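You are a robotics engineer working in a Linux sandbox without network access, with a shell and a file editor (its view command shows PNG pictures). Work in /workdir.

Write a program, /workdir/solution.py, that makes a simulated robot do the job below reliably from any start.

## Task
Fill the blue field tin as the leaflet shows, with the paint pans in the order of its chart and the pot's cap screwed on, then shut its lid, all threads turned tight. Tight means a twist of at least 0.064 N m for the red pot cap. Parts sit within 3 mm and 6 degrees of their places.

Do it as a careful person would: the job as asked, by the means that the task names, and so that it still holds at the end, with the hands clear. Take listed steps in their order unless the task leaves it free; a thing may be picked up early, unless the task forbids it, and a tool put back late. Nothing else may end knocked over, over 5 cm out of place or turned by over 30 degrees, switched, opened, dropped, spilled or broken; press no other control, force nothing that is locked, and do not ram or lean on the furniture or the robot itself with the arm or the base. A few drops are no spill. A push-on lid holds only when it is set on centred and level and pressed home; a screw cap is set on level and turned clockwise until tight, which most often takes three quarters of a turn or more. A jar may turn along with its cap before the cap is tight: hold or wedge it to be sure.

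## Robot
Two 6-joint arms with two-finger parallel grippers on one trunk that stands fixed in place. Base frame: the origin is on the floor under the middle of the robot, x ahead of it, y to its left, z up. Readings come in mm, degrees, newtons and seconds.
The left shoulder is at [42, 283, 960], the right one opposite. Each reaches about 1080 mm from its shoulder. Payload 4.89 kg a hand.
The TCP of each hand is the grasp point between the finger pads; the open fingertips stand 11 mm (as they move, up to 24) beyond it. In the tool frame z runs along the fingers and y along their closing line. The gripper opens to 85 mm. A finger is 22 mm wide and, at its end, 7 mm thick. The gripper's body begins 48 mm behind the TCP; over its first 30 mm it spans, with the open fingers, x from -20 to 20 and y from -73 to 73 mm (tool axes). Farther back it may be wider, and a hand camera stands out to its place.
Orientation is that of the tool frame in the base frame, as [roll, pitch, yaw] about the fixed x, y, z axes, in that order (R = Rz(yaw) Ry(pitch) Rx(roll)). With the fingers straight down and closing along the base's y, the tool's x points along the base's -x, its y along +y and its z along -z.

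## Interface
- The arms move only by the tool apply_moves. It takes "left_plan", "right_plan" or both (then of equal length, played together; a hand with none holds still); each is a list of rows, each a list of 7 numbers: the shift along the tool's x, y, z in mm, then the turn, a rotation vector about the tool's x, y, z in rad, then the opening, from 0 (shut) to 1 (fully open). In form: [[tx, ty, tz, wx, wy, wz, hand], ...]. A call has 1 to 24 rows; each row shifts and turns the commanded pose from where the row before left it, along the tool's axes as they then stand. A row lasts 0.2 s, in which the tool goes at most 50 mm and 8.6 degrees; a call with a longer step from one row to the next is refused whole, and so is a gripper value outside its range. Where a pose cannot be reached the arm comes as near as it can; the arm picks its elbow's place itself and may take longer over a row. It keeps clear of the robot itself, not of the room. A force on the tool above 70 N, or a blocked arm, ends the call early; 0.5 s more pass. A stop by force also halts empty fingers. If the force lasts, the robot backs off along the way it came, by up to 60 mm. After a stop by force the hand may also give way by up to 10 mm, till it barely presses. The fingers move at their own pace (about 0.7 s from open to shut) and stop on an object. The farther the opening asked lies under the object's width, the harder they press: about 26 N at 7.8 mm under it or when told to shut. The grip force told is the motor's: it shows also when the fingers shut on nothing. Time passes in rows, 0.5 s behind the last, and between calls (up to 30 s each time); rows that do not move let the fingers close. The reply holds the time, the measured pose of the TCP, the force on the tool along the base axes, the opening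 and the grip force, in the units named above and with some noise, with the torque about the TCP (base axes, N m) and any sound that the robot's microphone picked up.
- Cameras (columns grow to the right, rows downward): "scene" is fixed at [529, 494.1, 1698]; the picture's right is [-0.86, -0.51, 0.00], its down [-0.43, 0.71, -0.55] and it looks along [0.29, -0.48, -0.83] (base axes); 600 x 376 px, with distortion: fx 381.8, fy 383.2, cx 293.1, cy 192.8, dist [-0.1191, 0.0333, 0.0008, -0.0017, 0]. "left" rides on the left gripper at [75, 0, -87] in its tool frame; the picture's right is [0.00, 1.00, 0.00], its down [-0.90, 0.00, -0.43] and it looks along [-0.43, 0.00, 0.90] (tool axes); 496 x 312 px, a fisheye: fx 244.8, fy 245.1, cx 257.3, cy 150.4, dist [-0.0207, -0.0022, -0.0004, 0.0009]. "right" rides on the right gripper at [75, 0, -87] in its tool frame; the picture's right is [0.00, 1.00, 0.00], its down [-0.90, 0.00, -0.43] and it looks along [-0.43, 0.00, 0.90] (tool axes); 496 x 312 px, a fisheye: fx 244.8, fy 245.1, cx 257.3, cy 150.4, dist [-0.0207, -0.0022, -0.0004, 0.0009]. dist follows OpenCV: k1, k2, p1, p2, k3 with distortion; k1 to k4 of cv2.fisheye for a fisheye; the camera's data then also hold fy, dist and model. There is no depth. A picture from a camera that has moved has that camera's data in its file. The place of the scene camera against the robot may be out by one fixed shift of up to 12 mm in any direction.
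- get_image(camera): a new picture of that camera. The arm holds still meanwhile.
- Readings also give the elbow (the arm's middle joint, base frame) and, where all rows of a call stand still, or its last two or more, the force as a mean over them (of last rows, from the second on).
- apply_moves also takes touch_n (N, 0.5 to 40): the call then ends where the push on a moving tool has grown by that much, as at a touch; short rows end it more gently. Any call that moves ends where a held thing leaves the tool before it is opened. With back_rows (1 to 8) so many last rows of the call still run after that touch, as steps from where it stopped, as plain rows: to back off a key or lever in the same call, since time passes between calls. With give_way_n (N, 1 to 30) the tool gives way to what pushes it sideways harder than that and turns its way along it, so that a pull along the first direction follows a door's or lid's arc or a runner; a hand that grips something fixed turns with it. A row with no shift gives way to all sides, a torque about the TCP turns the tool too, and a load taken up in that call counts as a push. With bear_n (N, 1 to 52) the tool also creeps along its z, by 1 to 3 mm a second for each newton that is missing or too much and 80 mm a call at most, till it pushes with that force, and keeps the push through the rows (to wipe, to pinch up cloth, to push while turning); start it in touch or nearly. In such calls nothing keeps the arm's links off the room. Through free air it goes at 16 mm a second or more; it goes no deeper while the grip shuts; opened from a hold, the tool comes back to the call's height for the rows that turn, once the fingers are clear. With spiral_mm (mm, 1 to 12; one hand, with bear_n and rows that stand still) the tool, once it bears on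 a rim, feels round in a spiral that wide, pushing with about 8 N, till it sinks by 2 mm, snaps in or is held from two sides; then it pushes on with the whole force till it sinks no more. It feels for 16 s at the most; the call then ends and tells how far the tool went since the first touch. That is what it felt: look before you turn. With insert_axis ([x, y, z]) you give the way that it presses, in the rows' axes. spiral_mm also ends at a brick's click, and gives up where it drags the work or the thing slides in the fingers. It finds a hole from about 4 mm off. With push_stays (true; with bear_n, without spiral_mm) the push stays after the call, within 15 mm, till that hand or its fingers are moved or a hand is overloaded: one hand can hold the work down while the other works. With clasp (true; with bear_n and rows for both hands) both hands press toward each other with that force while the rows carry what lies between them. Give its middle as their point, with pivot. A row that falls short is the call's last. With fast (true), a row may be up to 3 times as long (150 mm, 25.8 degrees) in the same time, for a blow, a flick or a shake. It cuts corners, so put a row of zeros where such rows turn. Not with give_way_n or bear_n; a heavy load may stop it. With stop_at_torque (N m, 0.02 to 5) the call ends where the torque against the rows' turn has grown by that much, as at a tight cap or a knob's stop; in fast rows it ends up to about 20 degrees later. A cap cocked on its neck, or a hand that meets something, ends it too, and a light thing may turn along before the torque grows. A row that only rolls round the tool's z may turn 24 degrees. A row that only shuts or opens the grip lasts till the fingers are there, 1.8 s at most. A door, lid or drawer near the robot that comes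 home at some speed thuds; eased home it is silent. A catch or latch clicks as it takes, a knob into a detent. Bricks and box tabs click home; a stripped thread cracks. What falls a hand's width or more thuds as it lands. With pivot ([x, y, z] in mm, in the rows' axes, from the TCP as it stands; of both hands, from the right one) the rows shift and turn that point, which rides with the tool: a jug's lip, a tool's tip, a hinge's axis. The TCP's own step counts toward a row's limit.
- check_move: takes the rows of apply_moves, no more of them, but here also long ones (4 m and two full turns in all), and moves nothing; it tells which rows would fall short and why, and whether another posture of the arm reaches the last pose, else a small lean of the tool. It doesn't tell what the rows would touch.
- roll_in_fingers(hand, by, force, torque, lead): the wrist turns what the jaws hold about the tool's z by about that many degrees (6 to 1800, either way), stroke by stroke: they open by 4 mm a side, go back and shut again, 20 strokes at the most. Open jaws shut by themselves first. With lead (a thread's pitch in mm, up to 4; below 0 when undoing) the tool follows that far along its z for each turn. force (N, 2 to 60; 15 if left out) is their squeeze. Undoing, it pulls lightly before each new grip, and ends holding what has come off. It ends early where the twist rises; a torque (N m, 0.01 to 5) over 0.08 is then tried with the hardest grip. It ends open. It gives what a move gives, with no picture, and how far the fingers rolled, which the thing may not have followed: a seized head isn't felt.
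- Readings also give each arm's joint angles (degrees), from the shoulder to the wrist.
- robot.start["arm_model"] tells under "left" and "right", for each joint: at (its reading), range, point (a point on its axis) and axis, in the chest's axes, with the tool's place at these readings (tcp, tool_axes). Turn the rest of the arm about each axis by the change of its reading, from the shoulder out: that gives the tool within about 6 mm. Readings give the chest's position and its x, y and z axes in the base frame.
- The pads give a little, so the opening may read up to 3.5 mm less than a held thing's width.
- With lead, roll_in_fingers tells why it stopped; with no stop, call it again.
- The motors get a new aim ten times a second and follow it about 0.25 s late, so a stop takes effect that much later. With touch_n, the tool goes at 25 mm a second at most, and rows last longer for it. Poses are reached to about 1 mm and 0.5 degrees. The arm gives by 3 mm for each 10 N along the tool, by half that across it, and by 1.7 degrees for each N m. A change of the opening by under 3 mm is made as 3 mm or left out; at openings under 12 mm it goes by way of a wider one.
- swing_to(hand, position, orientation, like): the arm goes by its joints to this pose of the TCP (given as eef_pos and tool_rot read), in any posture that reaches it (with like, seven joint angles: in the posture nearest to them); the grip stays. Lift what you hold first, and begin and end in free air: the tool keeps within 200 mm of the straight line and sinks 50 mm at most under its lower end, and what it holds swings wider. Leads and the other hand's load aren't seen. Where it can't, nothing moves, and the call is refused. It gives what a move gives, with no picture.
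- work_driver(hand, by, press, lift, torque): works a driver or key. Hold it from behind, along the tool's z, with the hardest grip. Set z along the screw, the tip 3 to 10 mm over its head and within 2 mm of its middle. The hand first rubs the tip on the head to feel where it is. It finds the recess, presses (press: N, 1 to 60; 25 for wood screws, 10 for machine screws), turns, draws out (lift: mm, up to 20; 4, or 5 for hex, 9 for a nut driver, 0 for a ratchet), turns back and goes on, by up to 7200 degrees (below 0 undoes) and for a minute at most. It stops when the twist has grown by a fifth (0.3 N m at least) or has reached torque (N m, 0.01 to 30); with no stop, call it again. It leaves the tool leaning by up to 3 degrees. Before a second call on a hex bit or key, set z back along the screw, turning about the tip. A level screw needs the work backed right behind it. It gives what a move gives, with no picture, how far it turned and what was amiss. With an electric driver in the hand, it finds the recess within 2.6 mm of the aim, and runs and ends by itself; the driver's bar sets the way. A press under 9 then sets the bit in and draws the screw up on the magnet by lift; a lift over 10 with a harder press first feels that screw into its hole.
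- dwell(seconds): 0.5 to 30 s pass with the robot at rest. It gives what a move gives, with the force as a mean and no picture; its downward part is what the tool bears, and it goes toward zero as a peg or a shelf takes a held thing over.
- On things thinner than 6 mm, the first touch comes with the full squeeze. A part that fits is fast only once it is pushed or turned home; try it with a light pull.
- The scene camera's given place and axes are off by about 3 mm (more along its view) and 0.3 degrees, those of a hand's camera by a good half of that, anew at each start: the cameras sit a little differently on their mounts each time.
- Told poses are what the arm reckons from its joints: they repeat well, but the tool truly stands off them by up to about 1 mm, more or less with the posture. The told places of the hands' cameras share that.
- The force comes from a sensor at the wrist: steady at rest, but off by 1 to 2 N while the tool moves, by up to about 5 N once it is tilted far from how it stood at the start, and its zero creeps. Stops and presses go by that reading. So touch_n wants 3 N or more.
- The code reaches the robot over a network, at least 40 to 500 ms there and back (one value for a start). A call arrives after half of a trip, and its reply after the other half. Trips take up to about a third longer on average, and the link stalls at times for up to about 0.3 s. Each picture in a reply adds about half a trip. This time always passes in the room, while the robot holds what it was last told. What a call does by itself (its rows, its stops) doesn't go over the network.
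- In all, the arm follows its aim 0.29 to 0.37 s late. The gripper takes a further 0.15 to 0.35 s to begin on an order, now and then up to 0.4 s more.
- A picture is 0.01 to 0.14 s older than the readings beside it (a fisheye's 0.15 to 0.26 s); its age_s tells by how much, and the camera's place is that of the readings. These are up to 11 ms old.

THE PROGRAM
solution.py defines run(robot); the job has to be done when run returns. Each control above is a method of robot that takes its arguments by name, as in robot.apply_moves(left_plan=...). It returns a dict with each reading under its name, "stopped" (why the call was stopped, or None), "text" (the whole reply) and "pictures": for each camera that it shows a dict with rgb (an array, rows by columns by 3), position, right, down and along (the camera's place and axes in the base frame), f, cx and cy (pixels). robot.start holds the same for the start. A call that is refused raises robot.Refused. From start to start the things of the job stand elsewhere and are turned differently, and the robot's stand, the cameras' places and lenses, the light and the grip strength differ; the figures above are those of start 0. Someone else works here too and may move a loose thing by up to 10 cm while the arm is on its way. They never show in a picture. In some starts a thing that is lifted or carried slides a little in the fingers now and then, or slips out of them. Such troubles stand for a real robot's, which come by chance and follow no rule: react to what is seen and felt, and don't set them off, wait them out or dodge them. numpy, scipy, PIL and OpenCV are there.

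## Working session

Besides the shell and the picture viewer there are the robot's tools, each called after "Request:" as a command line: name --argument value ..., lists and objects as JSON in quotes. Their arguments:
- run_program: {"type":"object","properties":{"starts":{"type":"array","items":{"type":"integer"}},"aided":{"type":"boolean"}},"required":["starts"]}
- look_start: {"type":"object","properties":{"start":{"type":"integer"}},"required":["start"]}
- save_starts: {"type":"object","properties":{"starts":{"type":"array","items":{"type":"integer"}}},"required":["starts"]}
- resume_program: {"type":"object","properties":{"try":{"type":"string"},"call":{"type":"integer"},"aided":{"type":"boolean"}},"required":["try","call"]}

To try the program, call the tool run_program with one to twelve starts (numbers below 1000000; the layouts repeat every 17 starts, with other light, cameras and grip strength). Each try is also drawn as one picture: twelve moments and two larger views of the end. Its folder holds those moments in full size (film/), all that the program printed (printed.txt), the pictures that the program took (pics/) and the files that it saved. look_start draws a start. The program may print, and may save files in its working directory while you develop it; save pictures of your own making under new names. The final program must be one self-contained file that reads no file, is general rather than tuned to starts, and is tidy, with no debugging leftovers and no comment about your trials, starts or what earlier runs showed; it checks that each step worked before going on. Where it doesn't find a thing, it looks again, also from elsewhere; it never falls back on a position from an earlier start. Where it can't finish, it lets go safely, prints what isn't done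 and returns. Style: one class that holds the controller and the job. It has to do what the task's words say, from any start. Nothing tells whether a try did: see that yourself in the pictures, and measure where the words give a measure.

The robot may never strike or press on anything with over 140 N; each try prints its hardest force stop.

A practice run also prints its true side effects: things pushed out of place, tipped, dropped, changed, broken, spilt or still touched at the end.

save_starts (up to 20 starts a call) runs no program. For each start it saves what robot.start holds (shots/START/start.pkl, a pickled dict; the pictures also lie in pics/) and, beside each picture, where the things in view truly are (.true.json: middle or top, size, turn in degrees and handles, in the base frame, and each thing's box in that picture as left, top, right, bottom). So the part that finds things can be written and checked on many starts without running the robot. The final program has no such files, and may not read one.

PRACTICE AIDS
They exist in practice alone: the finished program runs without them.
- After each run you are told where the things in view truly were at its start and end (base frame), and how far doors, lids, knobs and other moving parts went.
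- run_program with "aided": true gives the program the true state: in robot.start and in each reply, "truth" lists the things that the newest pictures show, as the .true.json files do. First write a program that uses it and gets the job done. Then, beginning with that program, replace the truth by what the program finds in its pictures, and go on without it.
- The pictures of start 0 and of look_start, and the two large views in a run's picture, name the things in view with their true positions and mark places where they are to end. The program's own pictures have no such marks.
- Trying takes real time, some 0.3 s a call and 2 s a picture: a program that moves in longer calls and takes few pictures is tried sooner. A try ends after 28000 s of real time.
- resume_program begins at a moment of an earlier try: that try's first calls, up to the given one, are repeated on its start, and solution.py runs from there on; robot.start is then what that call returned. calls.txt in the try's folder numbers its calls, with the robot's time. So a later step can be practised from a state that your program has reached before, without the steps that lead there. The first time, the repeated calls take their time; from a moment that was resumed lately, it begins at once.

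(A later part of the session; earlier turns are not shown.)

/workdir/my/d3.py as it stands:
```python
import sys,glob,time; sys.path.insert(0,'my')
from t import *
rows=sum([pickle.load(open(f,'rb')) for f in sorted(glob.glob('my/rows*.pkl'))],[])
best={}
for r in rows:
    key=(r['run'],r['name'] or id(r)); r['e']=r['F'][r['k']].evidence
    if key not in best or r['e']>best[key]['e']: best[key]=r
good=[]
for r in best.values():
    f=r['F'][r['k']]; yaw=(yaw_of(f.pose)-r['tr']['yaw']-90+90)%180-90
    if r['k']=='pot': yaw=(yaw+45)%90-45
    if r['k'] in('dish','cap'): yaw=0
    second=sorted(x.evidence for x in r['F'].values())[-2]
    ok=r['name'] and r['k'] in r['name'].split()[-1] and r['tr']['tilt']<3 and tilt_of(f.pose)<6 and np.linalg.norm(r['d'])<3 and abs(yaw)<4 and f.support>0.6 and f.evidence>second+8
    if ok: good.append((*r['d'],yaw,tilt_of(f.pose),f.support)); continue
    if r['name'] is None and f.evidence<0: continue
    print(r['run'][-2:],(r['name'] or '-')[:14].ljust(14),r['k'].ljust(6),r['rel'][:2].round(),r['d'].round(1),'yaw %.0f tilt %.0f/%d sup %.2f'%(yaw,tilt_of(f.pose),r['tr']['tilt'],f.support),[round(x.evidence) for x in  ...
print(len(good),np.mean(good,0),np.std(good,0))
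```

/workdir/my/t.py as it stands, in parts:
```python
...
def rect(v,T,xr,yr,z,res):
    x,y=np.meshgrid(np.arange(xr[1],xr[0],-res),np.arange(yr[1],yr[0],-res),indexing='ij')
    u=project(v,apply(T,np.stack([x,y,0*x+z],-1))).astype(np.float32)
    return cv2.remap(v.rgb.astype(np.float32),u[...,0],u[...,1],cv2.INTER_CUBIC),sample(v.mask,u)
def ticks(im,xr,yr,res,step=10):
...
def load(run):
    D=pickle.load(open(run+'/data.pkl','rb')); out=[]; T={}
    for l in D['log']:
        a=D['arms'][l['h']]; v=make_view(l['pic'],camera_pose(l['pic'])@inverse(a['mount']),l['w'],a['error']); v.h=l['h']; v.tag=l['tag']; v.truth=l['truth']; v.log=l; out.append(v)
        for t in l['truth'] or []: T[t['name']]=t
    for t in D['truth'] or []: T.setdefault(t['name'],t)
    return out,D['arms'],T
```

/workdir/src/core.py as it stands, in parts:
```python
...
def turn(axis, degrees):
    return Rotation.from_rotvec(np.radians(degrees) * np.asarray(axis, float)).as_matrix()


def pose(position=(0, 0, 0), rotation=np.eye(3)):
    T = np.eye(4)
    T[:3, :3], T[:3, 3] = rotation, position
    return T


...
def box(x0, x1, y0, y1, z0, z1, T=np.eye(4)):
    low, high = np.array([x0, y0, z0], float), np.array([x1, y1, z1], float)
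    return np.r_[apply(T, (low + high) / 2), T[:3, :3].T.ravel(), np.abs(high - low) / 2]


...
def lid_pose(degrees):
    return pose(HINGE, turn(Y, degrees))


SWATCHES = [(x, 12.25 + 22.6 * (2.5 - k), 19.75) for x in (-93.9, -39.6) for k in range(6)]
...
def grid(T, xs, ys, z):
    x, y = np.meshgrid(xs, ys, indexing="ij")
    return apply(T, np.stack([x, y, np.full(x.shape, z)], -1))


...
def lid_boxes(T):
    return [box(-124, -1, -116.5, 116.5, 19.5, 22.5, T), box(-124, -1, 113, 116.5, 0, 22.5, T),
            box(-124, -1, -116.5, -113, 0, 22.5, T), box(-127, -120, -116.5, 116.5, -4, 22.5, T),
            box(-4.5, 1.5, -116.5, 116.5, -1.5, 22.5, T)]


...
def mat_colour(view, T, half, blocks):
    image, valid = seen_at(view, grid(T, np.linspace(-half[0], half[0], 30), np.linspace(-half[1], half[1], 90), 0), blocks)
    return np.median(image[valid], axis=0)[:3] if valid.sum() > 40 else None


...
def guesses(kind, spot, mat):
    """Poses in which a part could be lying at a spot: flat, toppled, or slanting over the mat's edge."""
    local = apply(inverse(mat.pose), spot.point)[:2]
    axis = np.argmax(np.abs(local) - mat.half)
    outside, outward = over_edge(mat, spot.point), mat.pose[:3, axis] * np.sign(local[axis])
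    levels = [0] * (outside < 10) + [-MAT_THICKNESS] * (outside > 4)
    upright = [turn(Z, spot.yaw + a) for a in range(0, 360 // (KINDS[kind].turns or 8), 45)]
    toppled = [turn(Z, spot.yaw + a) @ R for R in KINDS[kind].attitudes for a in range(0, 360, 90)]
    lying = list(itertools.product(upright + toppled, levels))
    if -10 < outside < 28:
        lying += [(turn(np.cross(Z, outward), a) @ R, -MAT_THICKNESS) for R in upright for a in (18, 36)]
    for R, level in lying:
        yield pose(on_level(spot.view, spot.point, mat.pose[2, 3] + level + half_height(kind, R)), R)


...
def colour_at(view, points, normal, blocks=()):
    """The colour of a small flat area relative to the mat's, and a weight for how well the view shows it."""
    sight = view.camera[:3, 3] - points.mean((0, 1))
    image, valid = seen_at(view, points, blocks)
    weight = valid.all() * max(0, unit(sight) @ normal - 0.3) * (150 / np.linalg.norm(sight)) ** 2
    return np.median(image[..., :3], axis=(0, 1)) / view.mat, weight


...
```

```bash
cd /workdir; sed -i 's/levels = \[0\] \* (outside < 10) + \[-MAT_THICKNESS\] \* (outside > 4)/levels = [0] if outside < 4 else [0, -MAT_THICKNESS] if outside < 10 else [-MAT_THICKNESS]/' src/core.py
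export OMP_NUM_THREADS=1 OPENBLAS_NUM_THREADS=1; (python my/d2.py 17 20 21 23 & python my/d2.py 24 27 32 33; wait) 2>&1 | tail -20; python my/d3.py 2>&1 | tail -80
```

```text
runs/013_start17 7.870911359786987
runs/013_start20 6.342985391616821
runs/013_start21 6.92697548866272
runs/013_start23 7.067399978637695
runs/013_start24 7.431428909301758
runs/013_start27 7.434198617935181
runs/013_start32 6.423100233078003
runs/013_start33 8.843239784240723
17 small wiping s sponge [-92. 383.] [-0.1  0.1  0.6] yaw 2 tilt 17/16 sup 0.95 [9, 56, -17, -41, -2]
17 orange paint p pan    [ -4. 379.] [-0.6 -0.1  1. ] yaw 1 tilt 34/33 sup 0.78 [61, -6, -10, -46, 6]
17 brown paint pa pan    [ -58. -383.] [0.  1.4 1. ] yaw -4 tilt 93/90 sup 0.96 [55, -42, -13, -57, -36]
17 -              cap    [  41. -365.] [-42.3  -4.2   0.2] yaw 0 tilt 3/0 sup 0.93 [-1, 3, -14, -51, 44]
20 little mixing  dish   [-84. 387.] [-0.7 -0.4  1.2] yaw 0 tilt 16/15 sup 0.80 [-7, -15, 59, -42, -9]
20 -              pan    [-107.  468.] [-24.7  80.3  -4.6] yaw -79 tilt 177/15 sup 0.47 [2, -33, -21, -52, -34]
20 brown paint pa pan    [  51. -248.] [ 0.1 -0.4  3.2] yaw 2 tilt 3/0 sup 0.68 [42, 0, -25, -52, 5]
20 -              cap    [  82. -162.] [30.9 86.4  1.7] yaw 0 tilt 2/0 sup 0.87 [-14, 6, -24, -48, 39]
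20 green paint pa pan    [  98. -398.] [-0.3  0.4  1.6] yaw 3 tilt 11/0 sup 0.73 [52, -6, -7, -54, -32]
21 pink paint pan pan    [-89. 289.] [-1.2 -0.8  2.9] yaw -73 tilt 177/0 sup 0.84 [42, -46, -13, -58, 19]
21 black paint pa pan    [ 17. 346.] [-1.9 -0.8  3.9] yaw 1 tilt 2/0 sup 0.76 [57, -44, -15, -51, -38]
21 teal paint pan pan    [ 22. 200.] [-1.5 -0.7  3. ] yaw -0 tilt 1/0 sup 0.77 [59, -47, -24, -30, -40]
21 green paint pa pan    [ -34. -273.] [-0.9 -0.5  2.9] yaw -0 tilt 3/0 sup 0.80 [65, 25, -16, -59, -41]
21 -              cap    [ -25. -330.] [  8.5 -57.6   0.3] yaw 0 tilt 3/0 sup 0.93 [-38, 6, -15, -50, 44]
21 yellow paint p pan    [   6. -382.] [-0.8 -1.2  0.8] yaw -1 tilt 40/39 sup 0.76 [56, 1, -8, -38, 3]
23 purple paint p pan    [-53. 346.] [-0.9 -0.4  2.8] yaw 1 tilt 8/0 sup 0.68 [42, -50, -4, -19, -41]
23 teal paint pan pan    [ 26. 263.] [-0.7 -1.1  2.8] yaw -0 tilt 1/0 sup 0.75 [56, -50, -18, -13, -41]
23 square water p pot    [ -99. -387.] [-0.1 -0.2 -0.2] yaw -1 tilt 13/13 sup 0.87 [17, -36, -1, 78, -27]
23 -              cap    [  57. -320.] [-46.  -54.1  -0.5] yaw 0 tilt 2/0 sup 0.91 [-30, 3, -32, -57, 42]
23 yellow paint p pan    [  92. -155.] [ 0.8 -1.1  1.2] yaw -3 tilt 4/0 sup 0.53 [15, -7, -16, -59, -8]
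24 -              cap    [ -10. -397.] [-50.7 -12.8  -2. ] yaw 0 tilt 1/18 sup 0.86 [-6, 7, -11, -58, 38]
24 grey paint pan pan    [  40. -383.] [-0.4  0.7  1.8] yaw -0 tilt 18/18 sup 0.72 [51, -47, -13, -42, -41]
24 brown paint pa pan    [  87. -151.] [0.1 1.6 2.8] yaw 2 tilt 5/0 sup 0.56 [20, -6, -7, -59, -1]
27 orange paint p pan    [-69. 272.] [-2.   0.8  2.3] yaw 0 tilt 4/0 sup 0.81 [67, 10, -13, -59, 23]
27 yellow paint p pan    [-111. -188.] [-0.4 -1.8  2.5] yaw -1 tilt 5/0 sup 0.68 [31, 14, -15, -47, 11]
27 grey paint pan pan    [ -74. -311.] [-0.4 -1.8  3.2] yaw 0 tilt 0/0 sup 0.79 [63, -50, -23, -56, -41]
27 -              cap    [ -58. -364.] [50.5 -2.1  1.6] yaw 0 tilt 11/0 sup 0.90 [-19, 0, -17, -54, 41]
27 blue paint pan pan    [ -16. -262.] [-0.4 -1.8  4.2] yaw 0 tilt 5/0 sup 0.70 [46, -50, -16, -13, -41]
27 square water p pot    [   6. -385.] [-0.9 -1.8  1.5] yaw 2 tilt 16/14 sup 0.68 [1, -50, -9, 46, -40]
27 brown paint pa pan    [  47. -246.] [-0.5 -2.1  2.4] yaw 0 tilt 3/0 sup 0.66 [39, -13, -18, -58, 7]
32 purple paint p pan    [-77. 384.] [-0.8  0.7 -0.1] yaw 2 tilt 20/17 sup 0.76 [57, -47, -17, -28, -40]
32 orange paint p pan    [-67. 170.] [-0.4  0.5  0.6] yaw 1 tilt 6/0 sup 0.78 [61, 15, -17, -58, 16]
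32 green paint pa pan    [-110. -282.] [-1.6  0.1  2.9] yaw -1 tilt 6/0 sup 0.83 [48, 11, -4, -30, -28]
32 grey paint pan pan    [ -13. -311.] [-1.3 -0.4  2.7] yaw 0 tilt 2/0 sup 0.82 [68, -50, -22, -49, -41]
32 yellow paint p pan    [  -2. -196.] [-0.9 -0.6  3.2] yaw 0 tilt 1/0 sup 0.72 [50, 14, -22, -59, 15]
32 -              cap    [  95. -192.] [96.3  3.3  1.2] yaw 0 tilt 2/0 sup 0.89 [-7, 4, -23, -49, 41]
33 small wiping s sponge [-82. 386.] [-0.8 -2.3  1. ] yaw 2 tilt 20/28 sup 0.91 [13, 51, -19, -59, -4]
33 beige paint pa pan    [-58. 337.] [-0.4 -2.3  2. ] yaw -1 tilt 6/0 sup 0.64 [35, 12, -12, -57, 24]
33 orange paint p pan    [-12. 163.] [-0.5 -2.3  0.2] yaw 1 tilt 6/0 sup 0.77 [58, 23, -12, -59, 16]
33 teal paint pan pan    [ 80. 378.] [-0.5 -2.4  0.7] yaw -1 tilt 36/35 sup 0.69 [45, -28, -9, -31, -29]
33 red paint pan  pan    [-101. -377.] [-0.4  0.   0.7] yaw 2 tilt 39/38 sup 0.73 [44, -3, -7, -48, 4]
33 -              cap    [ -82. -153.] [-28.9  59.1  -0.6] yaw 0 tilt 4/0 sup 0.78 [-31, 10, -26, -56, 30]
33 brown paint pa pan    [ -53. -212.] [-0.  -0.1  3.3] yaw 1 tilt 6/0 sup 0.67 [41, 10, -21, -47, 19]
33 blue paint pan pan    [  74. -384.] [-0.7 -0.8  0.8] yaw 1 tilt 14/16 sup 0.70 [45, -49, -10, -25, -40]
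83 [-0.41 -0.37  1.25  0.11  2.64  0.8 ] [0.87 0.81 0.8  0.84 1.42 0.07]
```

```bash
cd /workdir; cat > my/d4.py <<'E'
import sys,glob,time; sys.path.insert(0,'my')
from t import *
rows=sum([pickle.load(open(f,'rb')) for f in sorted(glob.glob('my/rows*.pkl'))],[])
N='yellow orange red pink purple blue teal green beige brown grey black'.split()
ch={n:[] for n in N}
for run in sorted(glob.glob('runs/013_*')):
    if '25' in run: continue
    vs,arms,T=load(run)
    for h in ('left','right'):
        tin=arms[h]['tin']; blocks=[box(-64,64,-118,118,0,14,tin)]+lid_boxes(tin@lid_pose(118))
        v=[v for v in vs if v.h==h and v.tag=='tin'][-4]; v.mat=mat_colour(v,tin,(55,200),blocks); L=tin@lid_pose(118)
        for n,(x,y,z) in zip(N,SWATCHES):
            c,w=colour_at(v,grid(L,x+np.linspace(-9,9,7),y+np.linspace(-4,4,5),z),-L[:3,2])
            if w>0: ch[n].append(c)
for n in N:
    P=np.array([r['paint'] for r in rows if r['name'] and r['name'].split()[0]==n and r['k']=='pan' and r['paint'] is not None])
    C=np.array(ch[n])
    print(n.ljust(7),len(P),np.median(P,0),P.min(0),P.max(0),'| chart',len(C),np.median(C,0),C.std(0))
E
python my/d4.py
```

```text
yellow  9 [1.59 1.41 0.54] [1.35 1.11 0.29] [1.67 1.48 0.7 ] | chart 16 [1.57 1.36 0.44] [0.16 0.11 0.14]
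orange  8 [1.56 1.03 0.57] [1.4  0.94 0.45] [1.74 1.07 0.7 ] | chart 16 [1.57 0.88 0.35] [0.15 0.07 0.08]
red     7 [1.45 0.4  0.44] [1.43 0.36 0.4 ] [1.5  0.45 0.49] | chart 16 [1.44 0.3  0.34] [0.11 0.02 0.03]
pink    8 [1.63 1.02 1.26] [1.37 0.96 1.2 ] [1.73 1.15 1.38] | chart 16 [1.57 0.88 1.12] [0.15 0.06 0.08]
purple  8 [0.95 0.58 1.2 ] [0.88 0.5  1.13] [0.99 0.64 1.25] | chart 16 [0.78 0.4  1.04] [0.05 0.03 0.07]
blue    8 [0.41 0.6  1.3 ] [0.32 0.48 1.08] [0.48 0.67 1.38] | chart 16 [0.32 0.54 1.27] [0.04 0.04 0.09]
teal    9 [0.39 1.22 1.24] [0.36 1.13 1.15] [0.48 1.3  1.33] | chart 9 [0.24 1.04 1.06] [0.02 0.08 0.08]
green   8 [0.58 1.07 0.43] [0.53 0.99 0.38] [0.61 1.1  0.46] | chart 16 [0.52 1.06 0.34] [0.04 0.08 0.03]
beige   8 [1.6  1.41 0.99] [1.4  1.37 0.92] [1.67 1.47 1.11] | chart 16 [1.55 1.31 0.87] [0.13 0.09 0.07]
brown   9 [0.91 0.55 0.41] [0.83 0.48 0.34] [0.96 0.61 0.49] | chart 16 [0.86 0.47 0.28] [0.05 0.03 0.02]
grey    9 [1.   1.   1.05] [0.84 0.84 0.88] [1.07 1.06 1.11] | chart 16 [0.97 0.97 1.01] [0.05 0.06 0.07]
black   8 [0.42 0.4  0.39] [0.39 0.37 0.37] [0.49 0.47 0.46] | chart 16 [0.31 0.28 0.27] [0.03 0.03 0.03]
```

```bash
cd /workdir; grep -v "^\[\[" runs/009_start14/printed.txt | cut -c1-260 | head -30; echo ...; cut -c1-200 runs/010_start14/printed.txt | awk 'NR%4==1 || /cap|brush/' | head -40; cat my/lib.py | sed -n 1,60p | cut -c1-200
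```

```text
jaw 22 t=124.8 p=[788.5, -192.1, 786.3] rot=[-180.0, 0.0, 179.7] F=[0.4, 0.4, 1.6] T=[-0.06, 0.04, 0.0] w=28.0 gf=23.0 []
cap_c []
cap_d []
t=139.0 p=[666.0, -92.2, 820.8] rot=[179.9, -0.3, -99.7] F=[0.2, -0.2, 1.0] T=[0.02, 0.02, -0.01] w=28.0 gf=22.8 []
cap_e []
down t=142.4 p=[666.7, -91.9, 814.0] rot=[179.9, -0.3, -99.7] F=[0.5, 0.2, 2.1] T=[-0.01, 0.05, -0.01] w=28.0 gf=23.1 ["stopped in row 8 (right hand): the force on the tool changed by as much as was asked; the commanded pose now lies on the row's line, as far 
t=143.9 p=[666.7, -91.6, 814.0] rot=[-180.0, -0.1, -119.8] F=[-0.6, 0.4, 5.1] T=[0.0, 0.0, 0.01] w=28.0 gf=22.6 []
t=145.5 p=[666.5, -91.6, 814.0] rot=[-180.0, -0.3, -140.0] F=[-0.3, 0.7, 3.5] T=[-0.07, 0.04, 0.01] w=28.0 gf=22.5 []
t=147.0 p=[666.2, -91.6, 813.8] rot=[-179.9, 0.0, -159.5] F=[0.3, 0.5, 5.7] T=[0.02, 0.03, 0.01] w=28.0 gf=22.9 []
t=148.4 p=[666.5, -91.3, 813.9] rot=[-179.6, -0.1, -179.6] F=[-0.1, 0.2, 3.4] T=[0.07, -0.06, -0.01] w=28.0 gf=22.6 []
t=149.9 p=[666.6, -91.7, 813.8] rot=[-179.7, 0.1, 160.3] F=[0.4, 1.1, 5.2] T=[-0.04, -0.07, 0.01] w=28.0 gf=22.5 []
t=151.4 p=[667.5, -91.6, 813.9] rot=[-179.8, 0.3, 140.4] F=[0.6, 0.2, 5.9] T=[-0.02, 0.0, 0.0] w=28.0 gf=22.0 []
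t=152.9 p=[667.3, -91.9, 813.9] rot=[-179.8, 0.2, 120.4] F=[0.7, 0.0, 5.8] T=[-0.07, -0.01, 0.02] w=28.0 gf=23.0 []
t=154.4 p=[667.1, -92.0, 813.9] rot=[-179.9, 0.1, 100.4] F=[-0.1, 0.1, 6.1] T=[-0.08, 0.1, 0.01] w=28.0 gf=22.7 []
[('blue field tin', [638.0, -5.0, 769.0], -90.0, 0), ('square water pot', [666.0, -92.0, 774.0], 89.0, 0)]
jaw 36 t=157.4 p=[667.2, -91.9, 814.0] rot=[-179.8, 0.1, 100.3] F=[0.4, 0.2, 1.3] T=[-0.04, 0.04, 0.0] w=36.8 gf=0.1 []
jaw 22 t=164.4 p=[666.3, -91.7, 811.9] rot=[-180.0, 0.1, -100.2] F=[0.4, 0.0, 0.8] T=[0.0, 0.03, 0.0] w=28.0 gf=22.4 []
t=165.9 p=[666.4, -91.7, 811.8] rot=[-179.9, 0.1, -120.4] F=[-0.6, -0.4, 5.6] T=[0.0, 0.09, 0.0] w=28.0 gf=23.0 []
t=167.4 p=[666.4, -91.6, 811.7] rot=[-180.0, 0.2, -140.1] F=[-0.5, -0.2, 5.2] T=[0.01, 0.1, -0.01] w=28.0 gf=22.6 []
t=168.9 p=[666.4, -91.4, 811.7] rot=[-180.0, 0.3, -160.2] F=[-0.5, 0.1, 5.3] T=[0.0, 0.02, 0.0] w=28.0 gf=23.0 []
t=170.4 p=[666.6, -91.4, 812.0] rot=[179.7, 0.0, 179.9] F=[0.6, 0.8, 5.3] T=[0.02, -0.01, 0.0] w=28.0 gf=23.2 []
t=171.9 p=[667.0, -91.8, 812.0] rot=[180.0, 0.0, 159.9] F=[-0.5, -0.1, 4.9] T=[0.0, 0.05, -0.01] w=28.0 gf=22.3 []
t=173.4 p=[666.9, -91.8, 811.6] rot=[179.8, 0.1, 139.7] F=[0.7, -0.6, 5.2] T=[-0.14, 0.06, -0.01] w=28.0 gf=22.7 []
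t=175.1 p=[666.5, -91.9, 811.5] rot=[179.7, 0.2, 119.7] F=[0.8, -0.8, 5.3] T=[-0.03, 0.02, 0.0] w=28.0 gf=22.5 []
t=176.6 p=[666.6, -92.0, 811.6] rot=[179.8, 0.0, 99.8] F=[0.8, -0.7, 6.0] T=[-0.08, 0.08, 0.0] w=28.0 gf=23.0 []
[('blue field tin', [638.0, -5.0, 769.0], -90.0, 0), ('square water pot', [666.0, -92.0, 774.0], 89.0, 0)]
jaw 36 t=179.5 p=[666.5, -92.0, 811.7] rot=[179.8, 0.0, 99.8] F=[0.6, -0.1, 1.3] T=[0.0, 0.07, 0.0] w=36.0 gf=0.0 []
jaw 22 t=186.5 p=[666.4, -91.5, 810.2] rot=[179.9, 0.0, -100.1] F=[-0.3, -0.2, 0.8] T=[0.04, -0.04, -0.03] w=28.0 gf=22.9 []
t=188.0 p=[666.4, -91.5, 809.9] rot=[180.0, 0.0, -120.2] F=[-0.6, -0.3, 5.4] T=[-0.01, 0.06, 0.02] w=28.0 gf=22.8 []
t=189.5 p=[666.4, -91.5, 809.8] rot=[180.0, 0.0, -139.8] F=[-0.2, -0.1, 4.0] T=[-0.01, 0.02, 0.01] w=28.0 gf=22.8 []
...
[666.6, -91.8, 804.6] -110.2 [-0.1, -0.1, 3.5] 0.0 None
[666.6, -91.9, 804.2] -150.1 [-0.6, -0.3, 6.2] 0.02 None
[666.5, -91.9, 804.0] 169.8 [-0.3, 0.1, 4.7] 0.02 None
[666.5, -92.1, 803.7] 130.1 [-0.8, -0.4, 3.8] 0.01 None
[('blue field tin', [639.0, -5.0, 769.0], -90.0, 0), ('square water pot', [667.0, -92.0, 774.0], 89.0, 0)]
[666.3, -92.2, 802.0] -119.9 [-0.9, -1.1, 5.8] 0.02 None
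[666.1, -92.0, 801.8] -159.7 [-0.5, -0.7, 5.8] 0.12 None
[('blue field tin', [639.0, -5.0, 769.0], -90.0, 0), ('square water pot', [667.0, -92.0, 774.0], 89.0, 0)]
brush_a []
brush_b []
brush_c []
brush_d []
brush_e []
brush_f []
brush_g []
import numpy as np, cv2, pickle, time
from scipy.spatial.transform import Rotation as Rot

def rpy(a): return Rot.from_euler('xyz', a, degrees=True).as_matrix()
def Rz(d): return Rot.from_euler('z', d, degrees=True).as_matrix()
def Ry(d): return Rot.from_euler('y', d, degrees=True).as_matrix()
def Rx(d): return Rot.from_euler('x', d, degrees=True).as_matrix()
DOWN = rpy([180,0,180])

class Cam:
    def __init__(s, p):
        s.rgb=np.asarray(p['rgb']); s.pos=np.array(p['position'],float)
        s.R=np.array([p['right'],p['down'],p['along']],float)
        u,_,vt=np.linalg.svd(s.R); s.R=u@vt
        s.K=np.array([[p['f'],0,p['cx']],[0,p.get('fy',p['f']),p['cy']],[0,0,1.]])
        s.D=np.array(p['dist'],float); s.fish=p['model']=='fisheye'
    def project(s, P):
        P=np.asarray(P,float); sh=P.shape[:-1]
        c=(P.reshape(-1,3)-s.pos)@s.R.T
        if s.fish:
            r=np.hypot(c[:,0],c[:,1])+1e-9; t=np.arctan2(r,c[:,2]); t2=t*t
            td=t*(1+t2*(s.D[0]+t2*(s.D[1]+t2*(s.D[2]+t2*s.D[3]))))
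            x=c[:,0]/r*td; y=c[:,1]/r*td
        else:
            a=c[:,0]/c[:,2]; b=c[:,1]/c[:,2]; r2=a*a+b*b; k1,k2,p1,p2,k3=s.D
            g=1+r2*(k1+r2*(k2+r2*k3))
            x=a*g+2*p1*a*b+p2*(r2+2*a*a); y=b*g+p1*(r2+2*b*b)+2*p2*a*b
        return np.stack([s.K[0,0]*x+s.K[0,2], s.K[1,1]*y+s.K[1,2]],-1).reshape(sh+(2,))
    def rays(s, uv):
        uv=np.asarray(uv,float).reshape(-1,1,2)
        if s.fish:
            x=(uv[:,0,0]-s.K[0,2])/s.K[0,0]; y=(uv[:,0,1]-s.K[1,2])/s.K[1,1]
            td=np.hypot(x,y)+1e-12; t=td.copy()
            for _ in range(8):
                t2=t*t; t=td/(1+t2*(s.D[0]+t2*(s.D[1]+t2*(s.D[2]+t2*s.D[3]))))
            d=np.stack([x/td*np.sin(t),y/td*np.sin(t),np.cos(t)],-1)
        else:
            n=cv2.undistortPoints(uv,s.K,s.D)[:,0]; d=np.c_[n,np.ones(len(n))]; d/=np.linalg.norm(d,axis=1)[:,None]
        return d@s.R
    def on_z(s, uv, z):
        d=s.rays(uv); return s.pos+d*((z-s.pos[2])/d[:,2])[:,None]
    def plane(s, o, u, v, w, h, res):
        """image of the plane o+u*i*res+v*j*res"""
        i,j=np.meshgrid(np.arange(int(w/res)),np.arange(int(h/res)))
        P=np.asarray(o,float)+i[...,None]*res*np.asarray(u,float)+j[...,None]*res*np.asarray(v,float)
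        m=s.project(P).astype(np.float32)
        return cv2.remap(s.rgb,m[...,0],m[...,1],cv2.INTER_CUBIC)
    def top(s, cx, cy, z, w, h, res):
        return s.plane([cx+h/2,cy+w/2,z],[0,-1,0],[-1,0,0],w,h,res)

class Arm:
    def __init__(s, robot):
        s.r=robot; s.last=robot.start; s.n=0
        s.pose={h:(np.array(s.last[h+'_eef_pos']),rpy(s.last[h+'_tool_rot'])) for h in('left','right')}
        s.grip={'left':1.,'right':1.}
    def meas(s,h): return np.array(s.last[h+'_eef_pos']),rpy(s.last[h+'_tool_rot'])
    def rows(s,h,p,R,grip=None,step=45,ang=8,n=None):
        p0,R0=s.pose[h]; p=np.array(p,float)
        rv=Rot.from_matrix(R0.T@R).as_rotvec()
        if n is None: n=max(1,int(np.ceil(max(np.linalg.norm(p-p0)/step,np.degrees(np.linalg.norm(rv))/ang))))
```

```bash
cd /workdir; sed -n 30,80p runs/009_start14/printed.txt | cut -c1-130 | awk '/jaw|field/ || NR%3==0'; grep "^down" runs/009_start14/printed.txt | cut -c120-500; grep -B1 -A3 "down\|jaw" runs/010_start14/printed.txt | grep "down\|jaw" | cut -c1-150; sed -n 20,40p runs/010_start14/printed.txt | cut -c1-100
```

```text
t=192.5 p=[666.6, -91.8, 809.4] rot=[-180.0, 0.0, -179.8] F=[0.1, 0.4, 4.1] T=[-0.08, 0.06, 0.0] w=28.0 gf=23.1 []
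t=197.2 p=[666.5, -92.0, 808.9] rot=[-179.9, 0.1, 120.2] F=[0.2, 0.1, 4.2] T=[-0.03, 0.08, 0.01] w=28.0 gf=22.3 []
[('blue field tin', [639.0, -5.0, 769.0], -90.0, 0), ('square water pot', [666.0, -92.0, 774.0], 89.0, 0)]
jaw 36 t=201.1 p=[666.1, -92.1, 807.5] rot=[-179.9, 0.2, 100.1] F=[0.4, -0.1, 1.2] T=[0.02, 0.05, -0.02] w=36.0 gf=0.0 []
jaw 22 t=207.8 p=[665.9, -92.2, 807.8] rot=[179.9, 0.2, -100.0] F=[0.9, 0.2, 1.5] T=[-0.03, 0.11, -0.01] w=27.6 gf=22.6 []
t=210.8 p=[665.8, -92.1, 807.4] rot=[179.9, 0.2, -140.0] F=[0.0, -0.1, 3.7] T=[0.0, 0.08, 0.0] w=27.6 gf=23.1 []
t=215.2 p=[666.0, -91.9, 807.0] rot=[179.9, 0.1, 159.9] F=[-0.5, 0.1, 6.1] T=[-0.03, 0.08, 0.02] w=27.6 gf=22.4 []
t=219.8 p=[666.1, -91.9, 806.6] rot=[-180.0, 0.0, 99.9] F=[-0.3, -0.1, 4.4] T=[0.02, -0.01, 0.01] w=27.6 gf=22.7 []
[('blue field tin', [639.0, -5.0, 769.0], -90.0, 0), ('square water pot', [666.0, -92.0, 774.0], 89.0, 0)]
jaw 36 t=222.3 p=[666.0, -91.9, 805.6] rot=[180.0, 0.0, 99.8] F=[0.1, 0.0, 1.4] T=[0.01, 0.0, -0.01] w=36.0 gf=0.0 []
jaw 22 t=229.4 p=[666.0, -92.0, 805.9] rot=[179.8, 0.5, -100.3] F=[0.5, 0.0, 1.6] T=[-0.01, 0.02, 0.0] w=27.6 gf=22.8 []
"stopped in row 8 (right hand): the force on the tool changed by as much as was asked; the commanded pose now lies on the row's line, as far along as t"]
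jaw 36 t=258.8 p=[666.4, -92.3, 802.3] rot=[180.0, 0.1, 99.7] F=[0.1, -0.3, 0.8] T=[0.04, 0.02, 0.01] w=36.8 gf=0.0 []
jaw 22 t=265.8 p=[666.3, -92.2, 802.4] rot=[179.7, 0.2, -100.0] F=[0.5, 0.1, 1.3] T=[-0.01, 0.05, 0.0] w=27.6 gf=22.8 []
jaw 36 t=279.1 p=[666.1, -92.0, 801.9] rot=[179.8, 0.2, -159.7] F=[0.0, -0.3, 0.9] T=[0.04, -0.01, -0.01] w=36.0 gf=0.1 []
jaw 5 t=301.1 p=[751.6, 234.8, 789.7] rot=[179.8, 0.2, -90.3] F=[0.7, -0.4, 0.8] T=[0.04, 0.09, 0.02] w=10.8 gf=23.1 []
down t=318.1 p=[637.7, 6.4, 798.5] rot=[-179.8, -0.1, -89.8] F=[-0.4, -0.9, 0.9] T=[0.11, -0.03, -0.01] w=10.8 gf=22.7 ["stopped in row 13 (left hand)
jaw 16 t=320.3 p=[637.7, 6.4, 798.5] rot=[-179.8, -0.1, -89.8] F=[0.0, -0.5, 0.7] T=[0.07, 0.0, 0.0] w=16.0 gf=0.1 []
[666.4, -92.2, 802.2] -109.6 [-0.7, -0.2, 3.9] 0.02 None
[666.3, -92.2, 802.0] -119.9 [-0.9, -1.1, 5.8] 0.02 None
[666.3, -92.2, 802.0] -129.7 [-0.1, -0.5, 4.1] 0.0 None
[666.3, -92.1, 801.9] -140.0 [0.2, -0.7, 4.1] 0.05 None
[666.2, -92.1, 801.9] -149.6 [-0.3, -0.7, 4.2] 0.09 None
[666.1, -92.0, 801.8] -159.7 [-0.5, -0.7, 5.8] 0.12 None
[('blue field tin', [639.0, -5.0, 769.0], -90.0, 0), ('square water pot', [667.0, -92.0, 774.0], 88.
t=277.0 p=[666.1, -92.0, 801.8] rot=[179.8, 0.2, -159.7] F=[-0.6, -0.7, 5.6] T=[0.06, 0.05, 0.11] w=
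jaw 36 t=279.1 p=[666.1, -92.0, 801.9] rot=[179.8, 0.2, -159.7] F=[0.0, -0.3, 0.9] T=[0.04, -0.01, -
[('blue field tin', [639.0, -5.0, 769.0], -90.0, 0), ('square water pot', [667.0, -92.0, 774.0], 89.
brush_a []
jaw 5 t=301.1 p=[751.6, 234.8, 789.7] rot=[179.8, 0.2, -90.3] F=[0.7, -0.4, 0.8] T=[0.04, 0.09, 0.02
brush_b []
brush_c []
brush_d []
brush_e []
down t=318.1 p=[637.7, 6.4, 798.5] rot=[-179.8, -0.1, -89.8] F=[-0.4, -0.9, 0.9] T=[0.11, -0.03, -0.
brush_f []
jaw 16 t=320.3 p=[637.7, 6.4, 798.5] rot=[-179.8, -0.1, -89.8] F=[0.0, -0.5, 0.7] T=[0.07, 0.0, 0.0]
brush_g []
```

```bash
cd /workdir; python - <<'E'
import sys,glob,time; sys.path.insert(0,'my')
from t import *
for run in sorted(glob.glob('runs/013_*'))[:4]:
    vs,arms,T=load(run); tin=arms['left']['tin']
    blocks=[box(-64,64,-118,118,0,14,tin)]+lid_boxes(tin@lid_pose(118))
    print(run,[ (v.h[0],v.tag[0],None if (m:=mat_colour(v,tin,(55,300),blocks)) is None else int(m.mean())) for v in vs])
vs,arms,T=load('runs/013_start17'); tin=arms['left']['tin']
ims=[]
for v in [vs[5],vs[6]]:
    # leaflet plane
    for ang in (38,):
        L=tin@pose([170,0,-8],turn(Y,-(90-ang)))
        im,m=rect(v,L,(-40,160),(-100,520),0,1.0); ims.append(ticks(im,(-40,160),(-100,520),1.0,50))
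ims.append(cv2.resize(np.hstack([vs[5].rgb,vs[6].rgb])[:,:,::-1],(ims[0].shape[1]*2,390)))
cv2.imwrite('my/a.png',np.vstack([np.hstack(ims[:2]),ims[2]]))
E
```

```text
runs/013_start17 [('l', 't', 172), ('l', 't', 182), ('l', 't', 177), ('l', 't', 58), ('l', 't', 51), ('l', 's', 179), ('l', 's', 185), ('r', 't', 172), ('r', 't', 176), ('r', 't', 113), ('r', 't', 160), ('r', 's', 155), ('r', 's', 180)]
runs/013_start20 [('l', 't', 184), ('l', 't', 187), ('l', 't', 181), ('l', 't', 153), ('l', 't', 155), ('l', 's', 174), ('l', 's', 204), ('r', 't', 196), ('r', 't', 165), ('r', 't', 125), ('r', 't', 137), ('r', 's', 172), ('r', 's', 185)]
runs/013_start21 [('l', 't', 194), ('l', 't', 182), ('l', 't', 188), ('l', 't', 170), ('l', 't', 198), ('l', 's', 173), ('l', 's', 186), ('r', 't', 193), ('r', 't', 156), ('r', 't', 43), ('r', 't', 121), ('r', 's', 161), ('r', 's', 192)]
runs/013_start23 [('l', 't', 173), ('l', 't', 181), ('l', 't', 189), ('l', 't', 150), ('l', 't', 175), ('l', 's', 153), ('l', 's', 172), ('r', 't', 156), ('r', 't', 150), ('r', 't', 34), ('r', 't', 43), ('r', 's', 159), ('r', 's', 190)]
```

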